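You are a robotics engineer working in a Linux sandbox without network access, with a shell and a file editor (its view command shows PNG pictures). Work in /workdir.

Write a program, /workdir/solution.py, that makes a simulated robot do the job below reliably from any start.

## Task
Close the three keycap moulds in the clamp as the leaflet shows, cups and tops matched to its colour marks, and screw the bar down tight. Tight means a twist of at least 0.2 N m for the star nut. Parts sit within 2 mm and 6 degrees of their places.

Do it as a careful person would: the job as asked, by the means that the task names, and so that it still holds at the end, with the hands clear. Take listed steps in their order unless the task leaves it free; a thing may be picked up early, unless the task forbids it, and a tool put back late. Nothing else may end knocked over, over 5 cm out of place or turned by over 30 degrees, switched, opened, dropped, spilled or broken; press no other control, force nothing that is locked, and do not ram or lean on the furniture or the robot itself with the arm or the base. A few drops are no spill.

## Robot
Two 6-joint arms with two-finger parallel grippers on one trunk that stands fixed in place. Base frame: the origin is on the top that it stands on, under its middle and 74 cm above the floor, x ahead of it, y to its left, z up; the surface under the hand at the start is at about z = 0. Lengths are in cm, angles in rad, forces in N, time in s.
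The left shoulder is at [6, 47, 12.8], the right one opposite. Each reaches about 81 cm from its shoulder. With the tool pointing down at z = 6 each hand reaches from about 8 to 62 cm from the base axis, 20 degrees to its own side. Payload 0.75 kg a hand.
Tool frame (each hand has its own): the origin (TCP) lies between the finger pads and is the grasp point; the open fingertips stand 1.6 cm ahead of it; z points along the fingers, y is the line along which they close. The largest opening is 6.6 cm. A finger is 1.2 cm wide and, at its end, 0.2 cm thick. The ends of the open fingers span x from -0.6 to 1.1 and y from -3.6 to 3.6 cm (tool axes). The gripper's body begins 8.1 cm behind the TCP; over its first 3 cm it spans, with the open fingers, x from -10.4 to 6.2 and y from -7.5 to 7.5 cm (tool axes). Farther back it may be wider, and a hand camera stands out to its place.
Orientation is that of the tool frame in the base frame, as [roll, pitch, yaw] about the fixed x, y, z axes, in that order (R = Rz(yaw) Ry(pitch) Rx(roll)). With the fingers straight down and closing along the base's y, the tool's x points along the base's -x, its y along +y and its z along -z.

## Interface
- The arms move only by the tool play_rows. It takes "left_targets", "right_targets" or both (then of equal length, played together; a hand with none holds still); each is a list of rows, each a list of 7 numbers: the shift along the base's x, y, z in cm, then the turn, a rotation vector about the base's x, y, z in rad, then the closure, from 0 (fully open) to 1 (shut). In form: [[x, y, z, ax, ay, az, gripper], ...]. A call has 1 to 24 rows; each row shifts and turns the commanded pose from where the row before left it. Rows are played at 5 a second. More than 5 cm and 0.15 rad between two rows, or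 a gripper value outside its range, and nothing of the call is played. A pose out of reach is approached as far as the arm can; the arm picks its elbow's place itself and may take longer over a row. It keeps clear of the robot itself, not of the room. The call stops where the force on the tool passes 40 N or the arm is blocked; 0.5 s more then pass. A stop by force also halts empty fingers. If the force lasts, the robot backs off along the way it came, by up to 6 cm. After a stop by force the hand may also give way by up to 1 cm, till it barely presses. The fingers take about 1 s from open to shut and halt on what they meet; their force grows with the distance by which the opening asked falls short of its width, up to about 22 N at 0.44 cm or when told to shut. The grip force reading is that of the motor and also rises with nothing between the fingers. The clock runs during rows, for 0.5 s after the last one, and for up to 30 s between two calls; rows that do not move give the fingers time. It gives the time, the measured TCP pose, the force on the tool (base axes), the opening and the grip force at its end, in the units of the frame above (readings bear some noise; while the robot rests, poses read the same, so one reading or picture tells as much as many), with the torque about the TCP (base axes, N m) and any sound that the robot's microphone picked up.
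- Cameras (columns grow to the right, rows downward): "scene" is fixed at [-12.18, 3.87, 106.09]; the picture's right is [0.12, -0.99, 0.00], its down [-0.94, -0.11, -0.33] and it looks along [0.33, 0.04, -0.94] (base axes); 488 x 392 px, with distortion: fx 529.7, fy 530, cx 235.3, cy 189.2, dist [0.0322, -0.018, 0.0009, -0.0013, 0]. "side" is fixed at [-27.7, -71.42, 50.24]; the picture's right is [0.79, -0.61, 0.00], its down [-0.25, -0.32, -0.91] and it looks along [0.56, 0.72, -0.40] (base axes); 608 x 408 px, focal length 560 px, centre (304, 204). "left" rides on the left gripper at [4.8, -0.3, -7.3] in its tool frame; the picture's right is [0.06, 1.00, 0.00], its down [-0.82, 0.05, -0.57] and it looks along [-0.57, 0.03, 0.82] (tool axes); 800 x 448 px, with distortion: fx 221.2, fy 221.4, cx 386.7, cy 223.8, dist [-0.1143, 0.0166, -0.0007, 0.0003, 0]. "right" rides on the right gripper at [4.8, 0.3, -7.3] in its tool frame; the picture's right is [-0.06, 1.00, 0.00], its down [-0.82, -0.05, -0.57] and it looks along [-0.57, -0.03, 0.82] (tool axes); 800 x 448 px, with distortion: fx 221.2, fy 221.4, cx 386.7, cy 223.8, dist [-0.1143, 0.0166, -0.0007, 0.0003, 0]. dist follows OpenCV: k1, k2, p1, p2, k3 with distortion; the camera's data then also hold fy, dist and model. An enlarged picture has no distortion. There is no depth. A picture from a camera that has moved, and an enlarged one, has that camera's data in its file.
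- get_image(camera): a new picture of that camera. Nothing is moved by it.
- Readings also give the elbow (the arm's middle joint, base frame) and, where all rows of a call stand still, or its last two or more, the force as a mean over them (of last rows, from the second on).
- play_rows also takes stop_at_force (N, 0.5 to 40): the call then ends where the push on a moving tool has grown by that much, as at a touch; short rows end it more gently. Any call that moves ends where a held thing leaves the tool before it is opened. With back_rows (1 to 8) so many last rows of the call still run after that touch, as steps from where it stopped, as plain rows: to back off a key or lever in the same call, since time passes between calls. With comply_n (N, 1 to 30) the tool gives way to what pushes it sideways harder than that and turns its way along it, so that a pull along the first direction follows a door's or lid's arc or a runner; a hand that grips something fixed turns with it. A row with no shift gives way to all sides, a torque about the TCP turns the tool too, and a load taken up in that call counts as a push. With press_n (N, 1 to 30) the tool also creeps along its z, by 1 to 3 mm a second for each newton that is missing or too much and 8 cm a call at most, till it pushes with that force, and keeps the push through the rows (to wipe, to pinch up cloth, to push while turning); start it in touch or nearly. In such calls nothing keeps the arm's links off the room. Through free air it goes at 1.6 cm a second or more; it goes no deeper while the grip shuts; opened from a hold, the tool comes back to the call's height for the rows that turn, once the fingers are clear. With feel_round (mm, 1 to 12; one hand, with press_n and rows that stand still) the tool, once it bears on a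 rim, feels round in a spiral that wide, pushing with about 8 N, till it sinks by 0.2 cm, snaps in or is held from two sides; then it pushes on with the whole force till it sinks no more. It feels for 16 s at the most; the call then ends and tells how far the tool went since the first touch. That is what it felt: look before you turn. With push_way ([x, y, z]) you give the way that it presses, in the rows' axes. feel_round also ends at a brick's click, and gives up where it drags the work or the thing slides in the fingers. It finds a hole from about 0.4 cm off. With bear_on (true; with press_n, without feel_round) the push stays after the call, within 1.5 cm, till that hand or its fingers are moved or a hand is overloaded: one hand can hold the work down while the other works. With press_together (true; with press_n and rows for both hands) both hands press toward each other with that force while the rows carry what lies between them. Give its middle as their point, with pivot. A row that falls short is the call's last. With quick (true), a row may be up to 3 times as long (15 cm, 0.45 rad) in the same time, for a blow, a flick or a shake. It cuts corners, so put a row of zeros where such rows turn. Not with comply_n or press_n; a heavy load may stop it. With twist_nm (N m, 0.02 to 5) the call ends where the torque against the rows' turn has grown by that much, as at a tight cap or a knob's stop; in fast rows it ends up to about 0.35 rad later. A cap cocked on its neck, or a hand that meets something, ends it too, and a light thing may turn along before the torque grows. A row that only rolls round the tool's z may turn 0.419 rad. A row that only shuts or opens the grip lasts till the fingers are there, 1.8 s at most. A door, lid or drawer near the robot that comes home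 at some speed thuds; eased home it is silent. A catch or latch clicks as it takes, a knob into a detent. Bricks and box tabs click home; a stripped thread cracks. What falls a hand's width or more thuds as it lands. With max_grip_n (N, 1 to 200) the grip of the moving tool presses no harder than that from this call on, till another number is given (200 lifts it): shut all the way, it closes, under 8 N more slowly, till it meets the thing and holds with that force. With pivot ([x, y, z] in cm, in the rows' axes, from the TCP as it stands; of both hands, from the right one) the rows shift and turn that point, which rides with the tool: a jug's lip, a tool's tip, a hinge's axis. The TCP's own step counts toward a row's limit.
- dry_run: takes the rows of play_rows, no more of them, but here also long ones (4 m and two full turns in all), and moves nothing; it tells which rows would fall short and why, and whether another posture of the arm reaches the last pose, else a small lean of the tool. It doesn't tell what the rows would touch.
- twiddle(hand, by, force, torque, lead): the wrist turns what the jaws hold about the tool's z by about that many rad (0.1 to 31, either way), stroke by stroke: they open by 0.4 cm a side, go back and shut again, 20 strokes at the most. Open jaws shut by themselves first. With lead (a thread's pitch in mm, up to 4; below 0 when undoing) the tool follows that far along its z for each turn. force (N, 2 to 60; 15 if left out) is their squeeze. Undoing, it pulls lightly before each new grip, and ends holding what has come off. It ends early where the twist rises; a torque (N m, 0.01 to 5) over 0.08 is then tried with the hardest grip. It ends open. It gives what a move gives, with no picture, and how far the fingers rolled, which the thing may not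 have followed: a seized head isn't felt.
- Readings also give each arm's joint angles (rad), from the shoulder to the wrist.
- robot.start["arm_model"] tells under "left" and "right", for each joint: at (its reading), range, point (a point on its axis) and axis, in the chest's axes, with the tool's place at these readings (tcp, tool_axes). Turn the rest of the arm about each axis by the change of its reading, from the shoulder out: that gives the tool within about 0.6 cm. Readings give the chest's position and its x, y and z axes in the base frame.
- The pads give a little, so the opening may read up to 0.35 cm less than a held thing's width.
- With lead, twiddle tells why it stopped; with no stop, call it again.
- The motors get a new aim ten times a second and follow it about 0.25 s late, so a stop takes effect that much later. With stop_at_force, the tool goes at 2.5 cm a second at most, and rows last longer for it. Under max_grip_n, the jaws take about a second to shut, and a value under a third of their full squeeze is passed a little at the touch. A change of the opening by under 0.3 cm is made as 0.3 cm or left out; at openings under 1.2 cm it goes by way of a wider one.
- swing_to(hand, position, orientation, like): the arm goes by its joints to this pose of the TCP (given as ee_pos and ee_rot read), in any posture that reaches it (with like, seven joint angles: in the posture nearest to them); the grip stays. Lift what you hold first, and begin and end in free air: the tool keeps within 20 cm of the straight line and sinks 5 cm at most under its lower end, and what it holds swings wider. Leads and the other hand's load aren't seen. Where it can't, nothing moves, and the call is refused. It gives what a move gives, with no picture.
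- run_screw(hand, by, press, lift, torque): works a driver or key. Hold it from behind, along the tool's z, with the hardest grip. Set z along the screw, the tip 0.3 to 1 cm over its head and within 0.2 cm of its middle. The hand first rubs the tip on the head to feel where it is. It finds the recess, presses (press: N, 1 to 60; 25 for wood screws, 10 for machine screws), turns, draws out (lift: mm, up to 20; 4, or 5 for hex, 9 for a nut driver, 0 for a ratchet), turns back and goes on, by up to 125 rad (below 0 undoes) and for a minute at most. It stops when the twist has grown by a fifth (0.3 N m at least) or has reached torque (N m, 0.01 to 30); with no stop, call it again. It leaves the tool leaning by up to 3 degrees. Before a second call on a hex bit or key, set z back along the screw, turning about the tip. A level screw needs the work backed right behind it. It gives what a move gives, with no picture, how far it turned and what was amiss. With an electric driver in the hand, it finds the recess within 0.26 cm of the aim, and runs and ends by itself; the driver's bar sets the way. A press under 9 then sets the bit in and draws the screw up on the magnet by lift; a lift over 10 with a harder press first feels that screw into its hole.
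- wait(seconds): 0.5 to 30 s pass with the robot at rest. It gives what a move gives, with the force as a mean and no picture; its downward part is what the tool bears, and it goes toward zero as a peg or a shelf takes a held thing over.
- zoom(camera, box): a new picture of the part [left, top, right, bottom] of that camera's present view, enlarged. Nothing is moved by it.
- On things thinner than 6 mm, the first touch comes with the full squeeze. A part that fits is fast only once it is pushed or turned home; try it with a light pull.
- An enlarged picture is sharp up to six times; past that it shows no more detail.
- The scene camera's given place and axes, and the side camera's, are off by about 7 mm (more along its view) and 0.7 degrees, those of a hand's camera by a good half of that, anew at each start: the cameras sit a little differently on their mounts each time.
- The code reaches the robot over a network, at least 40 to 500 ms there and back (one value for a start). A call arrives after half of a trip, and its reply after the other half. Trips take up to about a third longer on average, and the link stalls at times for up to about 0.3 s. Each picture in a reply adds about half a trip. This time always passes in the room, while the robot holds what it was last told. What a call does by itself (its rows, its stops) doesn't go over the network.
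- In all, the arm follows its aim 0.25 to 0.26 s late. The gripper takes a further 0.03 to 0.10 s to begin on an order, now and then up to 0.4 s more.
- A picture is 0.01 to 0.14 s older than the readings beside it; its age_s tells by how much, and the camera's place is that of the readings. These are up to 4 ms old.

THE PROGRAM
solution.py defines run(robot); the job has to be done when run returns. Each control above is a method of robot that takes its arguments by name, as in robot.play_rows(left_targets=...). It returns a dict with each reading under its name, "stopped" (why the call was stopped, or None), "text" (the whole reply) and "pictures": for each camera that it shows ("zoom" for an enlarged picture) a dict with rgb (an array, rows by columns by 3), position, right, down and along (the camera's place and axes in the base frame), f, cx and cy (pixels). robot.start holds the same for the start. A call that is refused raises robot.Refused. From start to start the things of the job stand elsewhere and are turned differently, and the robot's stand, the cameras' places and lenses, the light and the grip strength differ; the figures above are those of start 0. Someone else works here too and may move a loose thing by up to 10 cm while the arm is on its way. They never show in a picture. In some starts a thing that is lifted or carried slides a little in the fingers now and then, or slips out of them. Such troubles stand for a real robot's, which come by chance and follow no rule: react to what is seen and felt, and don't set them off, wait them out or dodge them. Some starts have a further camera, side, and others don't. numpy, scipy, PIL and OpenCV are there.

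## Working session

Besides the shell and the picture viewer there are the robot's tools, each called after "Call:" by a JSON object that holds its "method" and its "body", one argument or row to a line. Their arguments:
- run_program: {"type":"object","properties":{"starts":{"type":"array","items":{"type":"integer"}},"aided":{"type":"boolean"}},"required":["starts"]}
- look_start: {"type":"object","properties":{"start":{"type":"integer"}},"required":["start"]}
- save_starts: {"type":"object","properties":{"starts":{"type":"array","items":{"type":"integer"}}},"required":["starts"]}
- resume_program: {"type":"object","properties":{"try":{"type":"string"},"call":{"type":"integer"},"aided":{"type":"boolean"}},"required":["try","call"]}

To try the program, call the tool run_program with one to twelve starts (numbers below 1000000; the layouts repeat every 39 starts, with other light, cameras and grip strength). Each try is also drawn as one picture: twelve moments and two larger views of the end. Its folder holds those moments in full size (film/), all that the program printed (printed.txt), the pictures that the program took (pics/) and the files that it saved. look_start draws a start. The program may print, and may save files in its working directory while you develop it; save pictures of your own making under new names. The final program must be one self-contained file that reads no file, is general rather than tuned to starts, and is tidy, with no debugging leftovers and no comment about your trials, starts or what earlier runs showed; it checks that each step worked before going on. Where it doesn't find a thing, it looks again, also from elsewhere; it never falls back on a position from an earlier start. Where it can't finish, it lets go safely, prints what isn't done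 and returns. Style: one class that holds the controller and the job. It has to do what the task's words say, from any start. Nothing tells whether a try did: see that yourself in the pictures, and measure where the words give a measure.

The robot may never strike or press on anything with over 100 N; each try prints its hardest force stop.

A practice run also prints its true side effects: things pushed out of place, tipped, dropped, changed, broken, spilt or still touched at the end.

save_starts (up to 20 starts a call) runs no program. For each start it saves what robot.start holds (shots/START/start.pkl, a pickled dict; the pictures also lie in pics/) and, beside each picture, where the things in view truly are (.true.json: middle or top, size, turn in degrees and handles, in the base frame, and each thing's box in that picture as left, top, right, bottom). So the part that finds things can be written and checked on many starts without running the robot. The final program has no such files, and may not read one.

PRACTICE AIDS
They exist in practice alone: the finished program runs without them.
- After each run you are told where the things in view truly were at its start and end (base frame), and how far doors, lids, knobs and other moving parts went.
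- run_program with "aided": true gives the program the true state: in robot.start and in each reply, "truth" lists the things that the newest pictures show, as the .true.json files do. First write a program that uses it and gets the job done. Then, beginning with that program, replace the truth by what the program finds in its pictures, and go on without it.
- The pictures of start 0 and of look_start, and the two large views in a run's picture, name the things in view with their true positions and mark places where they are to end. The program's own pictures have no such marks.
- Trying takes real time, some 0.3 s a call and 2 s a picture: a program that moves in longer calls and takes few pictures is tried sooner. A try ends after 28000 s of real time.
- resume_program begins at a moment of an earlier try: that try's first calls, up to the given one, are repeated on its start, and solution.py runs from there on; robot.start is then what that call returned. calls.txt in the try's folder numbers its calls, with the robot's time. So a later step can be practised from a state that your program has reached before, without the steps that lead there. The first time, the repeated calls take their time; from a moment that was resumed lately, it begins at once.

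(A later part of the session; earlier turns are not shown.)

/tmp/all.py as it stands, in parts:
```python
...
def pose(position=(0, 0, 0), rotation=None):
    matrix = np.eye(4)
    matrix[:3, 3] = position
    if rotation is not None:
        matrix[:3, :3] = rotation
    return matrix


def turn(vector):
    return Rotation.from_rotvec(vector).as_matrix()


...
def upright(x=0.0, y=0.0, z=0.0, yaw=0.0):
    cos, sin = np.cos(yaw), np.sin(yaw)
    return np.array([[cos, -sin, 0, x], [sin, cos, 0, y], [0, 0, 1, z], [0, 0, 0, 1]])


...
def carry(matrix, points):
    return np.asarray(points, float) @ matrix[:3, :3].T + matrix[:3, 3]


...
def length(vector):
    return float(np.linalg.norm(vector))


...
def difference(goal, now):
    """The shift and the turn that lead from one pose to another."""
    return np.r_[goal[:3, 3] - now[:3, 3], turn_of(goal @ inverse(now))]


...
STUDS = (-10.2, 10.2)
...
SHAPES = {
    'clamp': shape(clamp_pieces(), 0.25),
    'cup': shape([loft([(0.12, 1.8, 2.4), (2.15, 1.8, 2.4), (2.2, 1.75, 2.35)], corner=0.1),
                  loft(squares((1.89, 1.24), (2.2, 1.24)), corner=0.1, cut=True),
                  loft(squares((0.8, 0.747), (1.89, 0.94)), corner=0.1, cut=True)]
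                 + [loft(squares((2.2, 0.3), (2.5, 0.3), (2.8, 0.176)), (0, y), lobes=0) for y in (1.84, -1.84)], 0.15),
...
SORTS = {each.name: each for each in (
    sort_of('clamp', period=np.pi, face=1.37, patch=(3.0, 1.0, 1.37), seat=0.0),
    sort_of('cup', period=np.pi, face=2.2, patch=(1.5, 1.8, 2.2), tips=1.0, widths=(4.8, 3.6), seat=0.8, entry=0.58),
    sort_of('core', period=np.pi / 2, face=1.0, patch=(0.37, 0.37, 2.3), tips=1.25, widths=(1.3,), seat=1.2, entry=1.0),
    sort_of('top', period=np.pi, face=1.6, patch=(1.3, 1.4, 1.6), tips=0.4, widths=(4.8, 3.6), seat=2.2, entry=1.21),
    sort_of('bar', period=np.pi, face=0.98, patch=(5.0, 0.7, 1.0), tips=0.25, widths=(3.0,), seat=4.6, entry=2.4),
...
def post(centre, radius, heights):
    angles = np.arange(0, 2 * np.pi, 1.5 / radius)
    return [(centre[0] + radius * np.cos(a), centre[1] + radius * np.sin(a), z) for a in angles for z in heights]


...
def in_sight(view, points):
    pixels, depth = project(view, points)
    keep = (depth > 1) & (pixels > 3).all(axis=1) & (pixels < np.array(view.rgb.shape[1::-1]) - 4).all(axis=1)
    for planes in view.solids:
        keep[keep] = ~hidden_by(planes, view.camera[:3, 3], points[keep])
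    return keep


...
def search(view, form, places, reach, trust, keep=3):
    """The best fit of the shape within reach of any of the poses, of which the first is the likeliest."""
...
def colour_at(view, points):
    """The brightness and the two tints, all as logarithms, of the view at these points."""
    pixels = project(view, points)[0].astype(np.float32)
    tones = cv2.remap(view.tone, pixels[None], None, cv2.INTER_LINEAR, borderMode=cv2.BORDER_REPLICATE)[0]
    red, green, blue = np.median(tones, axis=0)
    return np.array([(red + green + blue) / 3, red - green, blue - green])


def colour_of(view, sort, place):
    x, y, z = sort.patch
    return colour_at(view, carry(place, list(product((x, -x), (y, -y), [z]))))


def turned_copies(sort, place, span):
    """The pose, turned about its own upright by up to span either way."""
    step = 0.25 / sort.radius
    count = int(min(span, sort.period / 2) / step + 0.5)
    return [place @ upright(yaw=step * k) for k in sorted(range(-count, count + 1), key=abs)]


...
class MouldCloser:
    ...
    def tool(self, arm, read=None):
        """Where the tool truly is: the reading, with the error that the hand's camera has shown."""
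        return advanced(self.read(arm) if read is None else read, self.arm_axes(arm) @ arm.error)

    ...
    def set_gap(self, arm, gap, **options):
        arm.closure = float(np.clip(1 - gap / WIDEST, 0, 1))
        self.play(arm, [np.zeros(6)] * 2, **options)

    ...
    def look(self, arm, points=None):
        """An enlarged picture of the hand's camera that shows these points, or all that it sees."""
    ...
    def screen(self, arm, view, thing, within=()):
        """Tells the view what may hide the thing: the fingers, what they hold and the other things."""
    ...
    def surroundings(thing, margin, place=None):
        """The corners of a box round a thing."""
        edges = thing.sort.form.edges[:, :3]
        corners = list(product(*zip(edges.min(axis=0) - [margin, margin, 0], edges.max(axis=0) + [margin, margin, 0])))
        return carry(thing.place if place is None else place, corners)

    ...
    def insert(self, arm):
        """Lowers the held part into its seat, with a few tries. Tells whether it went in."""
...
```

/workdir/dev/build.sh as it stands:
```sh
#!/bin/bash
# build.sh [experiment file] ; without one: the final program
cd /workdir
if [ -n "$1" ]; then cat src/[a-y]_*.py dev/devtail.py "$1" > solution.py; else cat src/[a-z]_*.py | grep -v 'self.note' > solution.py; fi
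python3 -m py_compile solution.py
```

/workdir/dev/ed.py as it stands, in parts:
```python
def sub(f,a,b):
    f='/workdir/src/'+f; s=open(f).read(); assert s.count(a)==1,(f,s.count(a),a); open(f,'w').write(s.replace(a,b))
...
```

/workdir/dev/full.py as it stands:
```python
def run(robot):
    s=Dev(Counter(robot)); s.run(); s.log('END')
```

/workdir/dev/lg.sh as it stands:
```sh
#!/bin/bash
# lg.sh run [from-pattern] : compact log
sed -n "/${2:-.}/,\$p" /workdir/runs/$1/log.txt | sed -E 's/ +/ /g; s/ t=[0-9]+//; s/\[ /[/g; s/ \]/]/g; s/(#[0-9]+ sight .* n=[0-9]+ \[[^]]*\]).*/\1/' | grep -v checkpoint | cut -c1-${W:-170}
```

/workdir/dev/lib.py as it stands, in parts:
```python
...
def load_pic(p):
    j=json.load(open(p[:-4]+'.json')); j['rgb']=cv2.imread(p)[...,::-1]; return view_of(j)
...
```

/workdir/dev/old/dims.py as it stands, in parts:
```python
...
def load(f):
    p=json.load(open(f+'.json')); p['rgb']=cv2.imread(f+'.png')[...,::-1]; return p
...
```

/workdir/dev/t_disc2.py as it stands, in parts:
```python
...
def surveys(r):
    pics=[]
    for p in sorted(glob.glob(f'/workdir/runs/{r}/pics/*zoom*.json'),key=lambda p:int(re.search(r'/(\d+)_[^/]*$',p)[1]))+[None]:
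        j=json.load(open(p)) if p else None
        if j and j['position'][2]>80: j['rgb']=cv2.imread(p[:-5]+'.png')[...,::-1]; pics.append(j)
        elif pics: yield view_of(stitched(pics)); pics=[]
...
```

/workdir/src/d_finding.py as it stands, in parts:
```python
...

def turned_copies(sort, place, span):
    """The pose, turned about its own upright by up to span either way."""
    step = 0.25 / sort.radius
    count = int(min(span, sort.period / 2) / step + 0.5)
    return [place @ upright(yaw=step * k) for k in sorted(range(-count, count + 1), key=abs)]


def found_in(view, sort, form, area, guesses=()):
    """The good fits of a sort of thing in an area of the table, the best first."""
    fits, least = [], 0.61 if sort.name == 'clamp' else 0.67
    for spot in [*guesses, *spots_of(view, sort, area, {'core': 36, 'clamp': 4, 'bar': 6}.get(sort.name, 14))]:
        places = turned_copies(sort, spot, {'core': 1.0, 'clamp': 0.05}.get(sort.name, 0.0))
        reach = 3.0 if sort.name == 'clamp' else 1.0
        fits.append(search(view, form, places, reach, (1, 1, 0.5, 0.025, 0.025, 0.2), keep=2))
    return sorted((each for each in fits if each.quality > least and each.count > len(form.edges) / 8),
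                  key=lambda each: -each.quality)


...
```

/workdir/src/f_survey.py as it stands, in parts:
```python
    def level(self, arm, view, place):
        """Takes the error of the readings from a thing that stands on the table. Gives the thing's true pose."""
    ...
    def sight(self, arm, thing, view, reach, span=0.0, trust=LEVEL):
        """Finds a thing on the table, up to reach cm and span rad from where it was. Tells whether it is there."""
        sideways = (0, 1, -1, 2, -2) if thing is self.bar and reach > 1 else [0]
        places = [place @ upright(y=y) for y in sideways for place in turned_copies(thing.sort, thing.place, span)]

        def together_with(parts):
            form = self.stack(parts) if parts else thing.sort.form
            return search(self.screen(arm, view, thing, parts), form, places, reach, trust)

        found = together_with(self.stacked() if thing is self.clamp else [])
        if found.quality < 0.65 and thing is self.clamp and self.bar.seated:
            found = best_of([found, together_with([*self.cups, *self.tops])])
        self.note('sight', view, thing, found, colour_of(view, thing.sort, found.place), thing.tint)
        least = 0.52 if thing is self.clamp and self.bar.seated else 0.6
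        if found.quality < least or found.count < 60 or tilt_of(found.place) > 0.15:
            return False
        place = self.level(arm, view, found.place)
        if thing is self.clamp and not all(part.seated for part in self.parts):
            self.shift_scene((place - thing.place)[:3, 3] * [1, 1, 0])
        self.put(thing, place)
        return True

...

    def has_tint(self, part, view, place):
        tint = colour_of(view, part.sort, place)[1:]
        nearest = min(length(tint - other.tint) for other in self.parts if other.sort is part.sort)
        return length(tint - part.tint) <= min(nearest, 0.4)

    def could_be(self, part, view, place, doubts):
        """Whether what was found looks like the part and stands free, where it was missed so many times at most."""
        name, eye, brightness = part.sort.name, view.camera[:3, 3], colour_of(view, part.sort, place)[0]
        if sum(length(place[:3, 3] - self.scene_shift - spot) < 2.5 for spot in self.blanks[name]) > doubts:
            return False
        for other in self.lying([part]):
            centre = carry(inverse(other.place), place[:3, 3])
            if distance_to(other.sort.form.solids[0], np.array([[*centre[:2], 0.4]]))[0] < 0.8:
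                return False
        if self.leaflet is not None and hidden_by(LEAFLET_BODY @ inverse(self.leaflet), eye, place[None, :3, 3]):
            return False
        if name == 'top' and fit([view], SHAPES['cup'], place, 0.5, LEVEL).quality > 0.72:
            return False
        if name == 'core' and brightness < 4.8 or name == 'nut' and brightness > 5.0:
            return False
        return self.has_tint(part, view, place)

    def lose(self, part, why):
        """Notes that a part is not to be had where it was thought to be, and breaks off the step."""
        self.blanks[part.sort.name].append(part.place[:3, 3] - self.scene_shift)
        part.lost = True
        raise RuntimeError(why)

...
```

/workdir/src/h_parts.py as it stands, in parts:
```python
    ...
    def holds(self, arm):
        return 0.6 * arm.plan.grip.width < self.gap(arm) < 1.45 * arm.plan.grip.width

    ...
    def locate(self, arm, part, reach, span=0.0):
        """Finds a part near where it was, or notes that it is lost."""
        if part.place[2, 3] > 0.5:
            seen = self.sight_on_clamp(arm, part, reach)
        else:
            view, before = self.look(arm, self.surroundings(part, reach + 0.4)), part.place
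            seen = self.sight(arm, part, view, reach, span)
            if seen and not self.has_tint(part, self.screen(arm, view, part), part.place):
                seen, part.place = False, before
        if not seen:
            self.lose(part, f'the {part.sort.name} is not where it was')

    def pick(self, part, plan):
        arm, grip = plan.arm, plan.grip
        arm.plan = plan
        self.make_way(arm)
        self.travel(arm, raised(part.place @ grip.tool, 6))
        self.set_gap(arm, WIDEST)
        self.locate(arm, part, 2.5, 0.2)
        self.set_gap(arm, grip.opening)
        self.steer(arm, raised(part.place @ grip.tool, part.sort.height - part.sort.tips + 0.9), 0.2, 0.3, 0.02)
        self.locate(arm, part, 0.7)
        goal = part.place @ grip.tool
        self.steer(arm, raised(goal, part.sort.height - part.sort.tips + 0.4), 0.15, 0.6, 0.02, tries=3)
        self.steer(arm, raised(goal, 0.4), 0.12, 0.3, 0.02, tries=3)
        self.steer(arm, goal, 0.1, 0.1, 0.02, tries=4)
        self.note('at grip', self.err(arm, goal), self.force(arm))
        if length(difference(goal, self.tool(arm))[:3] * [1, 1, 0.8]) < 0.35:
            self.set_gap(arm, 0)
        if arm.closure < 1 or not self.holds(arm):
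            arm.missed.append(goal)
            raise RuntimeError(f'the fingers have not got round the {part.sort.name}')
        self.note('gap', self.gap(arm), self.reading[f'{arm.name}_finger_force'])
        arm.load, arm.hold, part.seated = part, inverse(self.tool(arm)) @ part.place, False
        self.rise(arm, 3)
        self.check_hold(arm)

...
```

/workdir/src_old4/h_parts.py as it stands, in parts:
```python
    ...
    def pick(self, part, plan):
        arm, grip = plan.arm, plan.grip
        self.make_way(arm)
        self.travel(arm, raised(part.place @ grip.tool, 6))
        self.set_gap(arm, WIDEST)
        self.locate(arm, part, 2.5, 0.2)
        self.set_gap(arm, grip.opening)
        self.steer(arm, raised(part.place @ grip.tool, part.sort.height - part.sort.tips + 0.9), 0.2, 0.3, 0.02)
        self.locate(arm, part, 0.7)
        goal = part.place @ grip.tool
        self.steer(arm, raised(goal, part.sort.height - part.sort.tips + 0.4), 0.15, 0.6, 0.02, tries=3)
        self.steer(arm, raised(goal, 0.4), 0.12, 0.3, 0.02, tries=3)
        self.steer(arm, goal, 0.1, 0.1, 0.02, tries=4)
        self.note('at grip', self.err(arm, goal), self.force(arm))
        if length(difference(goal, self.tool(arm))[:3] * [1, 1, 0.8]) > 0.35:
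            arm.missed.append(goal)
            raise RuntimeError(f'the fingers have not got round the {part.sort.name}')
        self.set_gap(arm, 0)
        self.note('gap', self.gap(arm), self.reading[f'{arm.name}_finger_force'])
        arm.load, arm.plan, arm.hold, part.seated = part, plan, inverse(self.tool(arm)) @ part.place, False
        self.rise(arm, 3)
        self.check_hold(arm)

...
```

```bash
cd /workdir && cat > dev/t_hole.py <<'EOF'
import sys; sys.path.insert(0,'/workdir/dev')
from t_disc2 import *
def darkness(view,place):
    out=[]
    for x in STUDS:
        hole=carry(place,[(x,0,0.98)]); ring=carry(place,post((x,0),0.75,[0.98]))
        if in_sight(view,hole).all(): out.append(colour_at(view,ring)[0]-colour_at(view,hole)[0])
    return np.array(out)
if __name__=='__main__':
    D={}
    for f in('/tmp/m1.pkl','/tmp/m2.pkl'): D.update(pickle.load(open(f,'rb')))
    T=[];F=[]
    for r,rows in D.items():
        v=next(surveys(r)); rows=[x for x in rows if x['name']=='bar' and x['n']>1/8]
        b=max((x for x in rows if x['d'][0]<3.5),key=lambda x:x['q'])
        T.append((darkness(v,b['place']).min(initial=9).round(2),r,len(darkness(v,b['place'])),b['col'].round(2)))
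        F+=[(darkness(v,x['place']).min(initial=9).round(2),r,round(x['q'],2),round(x['d'][0],1)) for x in rows if length(x['place'][:2,3]-b['place'][:2,3])>0.6]
    for t in sorted(T,key=lambda t:t[0])[:12]: print(t)
    for t in sorted(F)[::-1][:12]: print(t)
EOF
python3 dev/t_hole.py; grep -h "sight bar" runs/060_*/log.txt | head -5; ls runs/060_start84/ov | grep sight_bar
```

```text
(np.float32(0.15), '057_start72', 2, array([ 5.08,  0.05, -0.02], dtype=float32))
(np.float32(0.33), '059_start68', 2, array([5.4, 0. , 0. ], dtype=float32))
(np.float32(0.33), '059_start74', 2, array([ 5.11,  0.  , -0.01], dtype=float32))
(np.float32(0.64), '057_start61', 2, array([ 5.37,  0.01, -0.01], dtype=float32))
(np.float32(0.67), '057_start62', 2, array([ 4.92,  0.01, -0.  ], dtype=float32))
(np.float32(0.69), '060_start83', 2, array([5.36, 0.  , 0.  ], dtype=float32))
(np.float32(0.73), '059_start66', 2, array([ 5.21, -0.  , -0.  ], dtype=float32))
(np.float32(0.76), '057_start63', 2, array([ 5.2 , -0.03,  0.02], dtype=float32))
(np.float32(0.76), '060_start104', 2, array([ 5.28,  0.03, -0.03], dtype=float32))
(np.float32(0.83), '057_start55', 2, array([ 5.4 ,  0.03, -0.02], dtype=float32))
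(np.float32(0.83), '059_start73', 2, array([ 5.16,  0.06, -0.01], dtype=float32))
(np.float32(0.83), '060_start115', 2, array([ 5.06, -0.  ,  0.01], dtype=float32))
(np.float32(0.56), '059_start99', np.float64(0.31), 56.7)
(np.float32(0.4), '059_start99', np.float64(0.3), 54.9)
(np.float32(0.26), '061_start87', np.float64(0.39), 56.2)
(np.float32(0.19), '059_start99', np.float64(0.25), 61.9)
(np.float32(0.19), '057_start63', np.float64(0.49), 48.8)
(np.float32(0.18), '057_start60', np.float64(0.32), 59.1)
(np.float32(0.15), '057_start62', np.float64(0.31), 62.9)
(np.float32(0.11), '060_start77', np.float64(0.34), 49.3)
(np.float32(0.1), '060_start80', np.float64(0.26), 48.4)
(np.float32(0.1), '059_start68', np.float64(0.39), 57.7)
(np.float32(0.09), '059_start71', np.float64(0.4), 50.3)
(np.float32(0.08), '060_start77', np.float64(0.35), 49.3)
[561 t=715] #125 sight bar [34.15 19.78  0.13  0.28 -0.31 92.17] q=0.93 n=255 [0.26 0.28 0.8  0.53 1.52 0.11] [ 5.134  0.036 -0.03 ] [0. 0.]
[566 t=721] #126 sight bar [34.12 19.72  0.04  0.15 -0.13 92.04] q=0.92 n=255 [0.23 0.23 0.47 0.32 1.47 0.1 ] [ 5.179  0.023 -0.01 ] [0. 0.]
[455 t=576] #111 sight bar [33.9  -9.89  0.07 -0.34  0.54 87.88] q=0.94 n=256 [0.25 0.26 0.73 0.49 1.51 0.11] [ 5.123  0.043 -0.029] [0. 0.]
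[461 t=584] #112 sight bar [33.88 -9.84 -0.06  0.06  0.08 88.03] q=0.93 n=255 [0.22 0.2  0.42 0.29 1.46 0.09] [ 5.172  0.044 -0.023] [0. 0.]
[502 t=668] #113 sight bar [33.59  1.75 -0.17 -0.3   0.26 85.81] q=0.56 n=259 [0.38 0.37 1.78 1.05 1.63 0.22] [ 5.15  0.04 -0.  ] [0. 0.]
109_sight_bar.jpg
110_sight_bar.jpg
```

```bash
cd /workdir && cat > dev/t_hole.py <<'EOF'
import sys; sys.path.insert(0,'/workdir/dev')
from t_disc2 import *
def darkness(view,place):
    out=[]
    for x in STUDS:
        hole=carry(place,list(product((x-0.25,x,x+0.25),(-0.25,0,0.25),[0.98]))); ring=carry(place,list(product((x-0.7,x+0.7),(-0.9,0,0.9),[0.98])))
        if in_sight(view,hole).all(): out.append(colour_at(view,ring)[0]-min(colour_at(view,p[None])[0] for p in hole))
    return np.array(out)
if __name__=='__main__' and sys.argv[1]=='scene':
    D={}
    for f in('/tmp/m1.pkl','/tmp/m2.pkl'): D.update(pickle.load(open(f,'rb')))
    T=[];F=[]
    for r,rows in D.items():
        v=next(surveys(r)); rows=[x for x in rows if x['name']=='bar' and x['n']>1/8]
        b=max((x for x in rows if x['d'][0]<3.5),key=lambda x:x['q'])
        T.append((darkness(v,b['place']).min(initial=9).round(2),r,len(darkness(v,b['place'])),b['col'].round(2)))
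        F+=[(darkness(v,x['place']).min(initial=9).round(2),r,round(x['q'],2),round(x['d'][0],1)) for x in rows if length(x['place'][:2,3]-b['place'][:2,3])>0.6 and x['q']>0.48]
    for t in sorted(T,key=lambda t:t[0])[:6]: print(*t)
    for t in sorted(F)[::-1][:10]: print(*t)
elif __name__=='__main__':
    ims=[]
    for L in sorted(glob.glob('/workdir/runs/0[56][079]_*/log.txt')+glob.glob('/workdir/runs/041_*/log.txt')):
        r=L.split('/')[-2]
        pics=sorted(glob.glob(f'/workdir/runs/{r}/pics/*zoom.png'),key=lambda p:int(re.search(r'/(\d+)_[^/]*$',p)[1]))
        calls=[int(l.split()[0]) for l in open(f'/workdir/runs/{r}/calls.txt') if 'zoom' in l]
        if len(calls)!=len(pics): continue
        out=[]
        for l in open(L):
            m=re.match(r'\[(\d+) t.* sight bar \[([^]]*)\] q=([\d.]+)',l)
            if not m or float(m[3])<0.6: continue
            v=load_pic(pics[calls.index(int(m[1]))]); s=np.array(m[2].split(),float)
            p=pose(s[:3],turn(np.radians(s[3:])))
            f=search(v,SHAPES['bar'],[q@upright(y=y) for y in(0,1,-1) for q in turned_copies(SORTS['bar'],p,0.12)],2.5,(1,1,1,0.06,0.06,0.2))
            out.append('%s/%.2f %s %s'%(m[3],f.quality,darkness(v,f.place).round(2),'' if length(colour_of(v,SORTS['bar'],f.place)[1:])<0.1 else colour_of(v,SORTS['bar'],f.place)))
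        print(r,' | '.join(out),flush=True)
EOF
python3 dev/t_hole.py scene > /tmp/s.txt & timeout 560 python3 dev/t_hole.py hand; wait; cat /tmp/s.txt
```

```text
057_start55 0.93/0.93 [1.08 1.65]  | 0.92/0.92 [0.98 1.74] 
057_start56 0.93/0.93 [1.48 0.81]  | 0.92/0.93 [1.47 0.55] [ 4.986  0.069 -0.079]
057_start57 0.95/0.94 [0.92 1.45]  | 0.95/0.76 [0.81 1.15] 
057_start58 0.94/0.94 [1.38 1.58]  | 0.93/0.90 [-0.24  1.69] 
057_start59 0.84/0.72 [1.42 0.11]  | 0.81/0.31 [0.01] [ 5.078  0.193 -0.24 ]
057_start60 0.90/0.88 [1.51 1.07]  | 0.90/0.90 [1.29 1.12]  | 0.91/0.90 [1.5  1.12]  | 0.87/0.87 [1.38 1.09]  | 0.89/0.90 [1.5  1.13]  | 0.89/0.90 [1.37 1.15]  | 0.88/0.90 [1.54 1.1 ]  | 0.88/0.89 [1.35 1.17]  | 0.88/0.90 [1.47 1.09]  | 0.89/0.91 [1.33 1.15]  | 0.89/0.90 [1.53 1.11]  | 0.86/0.90 [1.46 1.07]  | 0.89/0.74 [0.12 1.07]  | 0.90/0.91 [1.25 1.14]  | 0.90/0.89 [1.55 1.1 ]  | 0.90/0.90 [1.33 1.14]  | 0.90/0.89 [1.47 1.1 ]  | 0.88/0.58 [1.45 0.08]  | 0.90/0.90 [1.47 1.09]  | 0.89/0.68 [0.03 1.14] 
057_start61 0.95/0.95 [1.25 1.59]  | 0.94/0.89 [-0.35  1.65] 
057_start62 0.95/0.95 [1.37 0.59]  | 0.92/0.91 [1.4  0.48] [ 4.929  0.093 -0.046]
057_start63 0.88/0.89 [0.09 1.35]  | 0.87/0.87 [0.73 1.36] 
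057_start64 0.96/0.76 [-0.01  1.61]  | 0.95/0.71 [-0.02  1.66] 
057_start72 0.92/0.92 [1.5  0.43]  | 0.92/0.89 [1.59 0.46] [ 4.831  0.085 -0.06 ]
057_start75 
059_start114 0.94/0.95 [1.14 1.43]  | 0.94/0.94 [0.99 1.33]  | 0.95/0.95 [1.13 1.46]  | 0.94/0.94 [0.92 1.33]  | 0.95/0.95 [1.17 1.43]  | 0.94/0.94 [1.05 1.31]  | 0.93/0.93 [0.09 0.92] [ 4.872  0.09  -0.075] | 0.91/0.91 [0.15 0.9 ] [ 4.754  0.097 -0.087]
059_start65 
059_start66 0.94/0.83 [0.89 1.45]  | 0.93/0.79 [0.25 1.53] 
059_start67 0.94/0.93 [1.21 0.86]  | 0.93/0.93 [1.36 0.68] 
059_start68 
059_start69 0.93/0.93 [1.6  0.59]  | 0.94/0.94 [1.53 0.52] 
059_start70 0.96/0.96 [1.25 1.61]  | 0.95/0.95 [1.25 1.8 ] 
059_start71 0.94/0.94 [1.22 1.02]  | 0.93/0.93 [1.17 0.84] 
059_start73 0.90/0.90 [0.94 1.21]  | 0.89/0.89 [0.82 1.21] 
059_start74 0.93/0.93 [0.94 0.77]  | 0.91/0.91 [1.1  0.79] 
059_start76 
059_start99 0.75/0.68 [-0.03] [ 4.616 -0.073 -0.078] | 0.75/0.76 [-0.03]  | 0.66/0.72 [-0.03] [ 4.641 -0.084 -0.086] | 0.88/0.87 [-0.03] [ 4.623 -0.071 -0.077] | 0.78/0.85 [] 
060_start104 0.93/0.93 [1.41 1.13]  | 0.92/0.87 [-0.09  1.11] 
060_start107 0.94/0.94 [1.53 0.8 ]  | 0.93/0.93 [1.56 0.7 ] 
060_start115 0.91/0.91 [1.25 0.65]  | 0.90/0.90 [1.21 0.47] 
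060_start138 0.91/0.91 [1.53 0.72]  | 0.91/0.90 [1.52 0.49] 
060_start77 0.91/0.87 [ 1.52 -0.2 ]  | 0.91/0.86 [ 1.54 -0.14] 
060_start78 0.93/0.93 [1.13 1.67]  | 0.93/0.93 [1.03 1.78] 
060_start79 0.94/0.93 [-0.26  1.52]  | 0.93/0.67 [0.71] 
060_start80 0.92/0.93 [1.48 0.79]  | 0.93/0.93 [1.47 0.67] 
060_start81 0.93/0.93 [1.1  1.71]  | 0.94/0.94 [0.93 1.74] 
060_start82 0.94/0.94 [1.23 0.98]  | 0.93/0.93 [1.17 0.86] 
060_start83 0.89/0.81 [1.17 0.1 ]  | 0.86/0.76 [0.02] 
060_start84 0.90/0.91 [-0.4   1.51]  | 0.90/0.69 [0.78 0.  ] 
0.65 059_start74 2 [ 5.11  0.   -0.01]
0.69 060_start83 2 [5.36 0.   0.  ]
0.76 057_start63 2 [ 5.2  -0.03  0.02]
0.78 060_start104 2 [ 5.28  0.03 -0.03]
0.84 059_start66 2 [ 5.21 -0.   -0.  ]
0.84 059_start73 2 [ 5.16  0.06 -0.01]
0.28 057_start63 0.49 48.8
0.19 060_start79 0.53 34.9
0.15 060_start84 0.64 18.7
0.1 061_start92 0.54 12.6
0.1 061_start92 0.54 11.9
0.1 061_start92 0.52 9.9
0.1 061_start88 0.48 16.6
0.1 059_start114 0.53 15.9
0.09 061_start85 0.5 9.0
0.09 061_start85 0.49 14.2
```

```bash
cd /workdir && cat > /tmp/t3.py <<'EOF'
import sys; sys.path.insert(0,'/workdir/dev')
from t_hole import *
D={}
for f in('/tmp/m1.pkl','/tmp/m2.pkl'): D.update(pickle.load(open(f,'rb')))
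F=[]
for r,rows in D.items():
    v=next(surveys(r)); rows=[x for x in rows if x['name']=='bar' and x['n']>1/8]
    b=max((x for x in rows if x['d'][0]<3.5),key=lambda x:x['q'])
    F+=[(darkness(v,x['place']).max(initial=0).round(2),r,round(x['q'],2),round(b['q'],2),round(length(x['place'][:2,3]-b['place'][:2,3]),1),str(x['col'].round(2))) for x in rows if length(x['place'][:2,3]-b['place'][:2,3])>0.6 and x['q']>0.5]
for t in sorted(F)[::-1][:14]: print(*t)
EOF
python3 /tmp/t3.py; for r in 060_start82 057_start62; do dev/lg.sh $r | grep -B5 -A1 "not got round" | head -16; done; cat dev/ed.py
```

```text
0.7 057_start75 0.64 0.85 6.8 [ 4.93 -0.07 -0.01]
0.7 057_start75 0.64 0.85 6.8 [ 4.93 -0.07 -0.01]
0.65 060_start138 0.68 0.79 0.7 [ 5.27  0.05 -0.06]
0.46 059_start114 0.78 0.96 1.4 [ 5.34  0.02 -0.01]
0.44 059_start114 0.76 0.96 1.4 [ 5.36  0.02 -0.  ]
0.4 059_start76 0.75 0.9 1.3 [ 5.34  0.01 -0.  ]
0.39 061_start92 0.52 0.84 9.8 [ 4.84  0.23 -0.28]
0.39 059_start70 0.67 0.78 1.2 [ 5.43 -0.04  0.  ]
0.38 060_start138 0.68 0.79 1.4 [ 5.28  0.04 -0.06]
0.37 061_start92 0.54 0.84 11.7 [ 4.84  0.18 -0.18]
0.37 057_start62 0.5 0.73 4.6 [ 4.97  0.16 -0.23]
0.36 060_start82 0.73 0.9 1.4 [ 5.3   0.03 -0.02]
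0.36 057_start55 0.75 0.9 1.4 [ 5.4   0.04 -0.02]
0.34 060_start79 0.53 0.81 33.7 [ 4.52  0.05 -0.09]
[557] SEATED nut
[557] PLAN nut 0.13369000154003832 ('left', 0, False)
[564] #132 sight nut [9.04 16.46 -0.1 -0.04 -0.08 21.06] q=0.80 n=198 [0.35 0.32 0.92 1.13 1.07 1.14]
[570] #133 sight nut [9.05 16.54 0.04 0.62 0.29 21.23] q=0.81 n=195 [0.18 0.15 0.32 0.64 0.6 0.6]
[577] at grip [0.1 -3.2 1.9 -0.8 -0.2 0.] [-0.6 3.4 0.2 0. 0.04 0.08]
[577] MISHAP the fingers have not got round the nut
[578] PLAN nut 0.18443593091172514 ('left', 0, False)
[272] lower [0. 0.4 -2.3 0.4 -0. -0.2] [0.2 2. 10.6 0.24 -0.01 0.]
[275] PLAN core 0.07785522089438955 ('left', 0, False)
[279] #65 sight core [10.22 10.18 -0. -0.14 -1.03 0.85] q=0.87 n=246 [0.13 0.25 0.7 0.47 0.44 0.49]
[283] #66 sight core [10.13 10.22 -0.03 -0.05 -0.32 0.97] q=0.88 n=273 [0.08 0.13 0.3 0.37 0.27 0.27]
[290] at grip [-1.7 2.9 -3.2 0.5 0.2 -0.4] [1.4 -6.5 -1.3 0.11 0.02 0.05]
[290] MISHAP the fingers have not got round the core
[291] PLAN core 0.21467317819423765 ('left', 0, False)
def sub(f,a,b):
    f='/workdir/src/'+f; s=open(f).read(); assert s.count(a)==1,(f,s.count(a),a); open(f,'w').write(s.replace(a,b))
def between(f,a,b,new):
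    f='/workdir/src/'+f; s=open(f).read(); i=s.index(a); j=s.index(b,i) if b else len(s); open(f,'w').write(s[:i]+new+s[j:])
```

```bash
cd /workdir && cp -r src src_old5 && python3 - <<'EOF'
import sys; sys.path.insert(0,'dev')
from ed import *
sub('d_finding.py','''def turned_copies(sort, place, span):''','''def shows_hole(view, place):
    """Whether a bar at this place has a dark spot at one of its holes, as the edge of a mat or a sheet has not."""
    for x in STUDS:
        hole = carry(place, list(product((x - 0.25, x, x + 0.25), (-0.25, 0, 0.25), [SORTS['bar'].face])))
        face = carry(place, list(product((x - 0.7, x + 0.7), (-0.9, 0, 0.9), [SORTS['bar'].face])))
        darkest = min(colour_at(view, spot[None])[0] for spot in hole)
        if in_sight(view, hole).all() and darkest < colour_at(view, face)[0] - 0.45:
            return True
    return False


def turned_copies(sort, place, span):''')
sub('d_finding.py',"fits, least = [], 0.61 if sort.name == 'clamp' else 0.67","fits, least = [], {'clamp': 0.61, 'bar': 0.55}.get(sort.name, 0.67)")
sub('f_survey.py','''    def has_tint(self, part, view, place):
        tint = colour_of(view, part.sort, place)[1:]
        nearest = min(length(tint - other.tint) for other in self.parts if other.sort is part.sort)
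        return length(tint - part.tint) <= min(nearest, 0.4)
''','''    def looks_like(self, part, view, place):
        """Whether what has the part's outline also has its colour and, if that is the bar, a hole."""
        tint = colour_of(view, part.sort, place)[1:]
        nearest = min(length(tint - other.tint) for other in self.parts if other.sort is part.sort)
        return length(tint - part.tint) <= min(nearest, 0.4) and (part is not self.bar or shows_hole(view, place))
''')
sub('f_survey.py',"        return self.has_tint(part, view, place)","        return self.looks_like(part, view, place)")
sub('f_survey.py','''            return False
        place = self.level(arm, view, found.place)''','''            return False
        if thing is not self.clamp and not self.looks_like(thing, view, found.place):
            return False
        place = self.level(arm, view, found.place)''')
sub('h_parts.py','''            view, before = self.look(arm, self.surroundings(part, reach + 0.4)), part.place
            seen = self.sight(arm, part, view, reach, span)
            if seen and not self.has_tint(part, self.screen(arm, view, part), part.place):
                seen, part.place = False, before
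''','''            seen = self.sight(arm, part, self.look(arm, self.surroundings(part, reach + 0.4)), reach, span)
''')
sub('h_parts.py','''        if length(difference(goal, self.tool(arm))[:3] * [1, 1, 0.8]) < 0.35:
            self.set_gap(arm, 0)
        if arm.closure < 1 or not self.holds(arm):
            arm.missed.append(goal)
            raise RuntimeError(f'the fingers have not got round the {part.sort.name}')
''','''        if length(difference(goal, self.tool(arm))[:3] * [1, 1, 0.8]) > 0.35:
            arm.missed.append(goal)
            raise RuntimeError(f'the fingers have not got round the {part.sort.name}')
        self.set_gap(arm, 0)
        if not self.holds(arm):
            self.lose(part, f'there is no {part.sort.name} between the fingers')
''')
EOF
grep -n has_tint src/*.py; dev/build.sh dev/full.py; cat runs/0{41,57,59,60,61}_*/printed.txt | grep -i "trying" | sort | uniq -c | sort -rn; grep -l "is not in the" runs/0{41,57,59,60,61}_*/printed.txt
```

```text
     48 Trying again: the core is not where it was.
     20 Trying again: the clamp is not where it was.
     17 Trying again: the fingers have not got round the bar.
     11 Trying again: the cup is not where it was.
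     11 Trying again: the bar is not in the right hand.
     10 Trying again: the nut is not in the right hand.
      9 Trying again: the bar is not where it was.
      2 Trying again: the top is not where it was.
      2 Trying again: the fingers have not got round the cup.
      2 Trying again: the fingers have not got round the core.
      2 Trying again: the bar is not in the left hand.
      2 Trying again: neither hand can get at the bar.
      1 Trying again: the nut is not where it was.
      1 Trying again: the fingers have not got round the nut.
      1 Trying again: neither hand can get at the core.
      1 Trying again: a nut cannot be made out on its stud.
runs/041_start46/printed.txt
runs/041_start49/printed.txt
runs/057_start60/printed.txt
runs/059_start114/printed.txt
```

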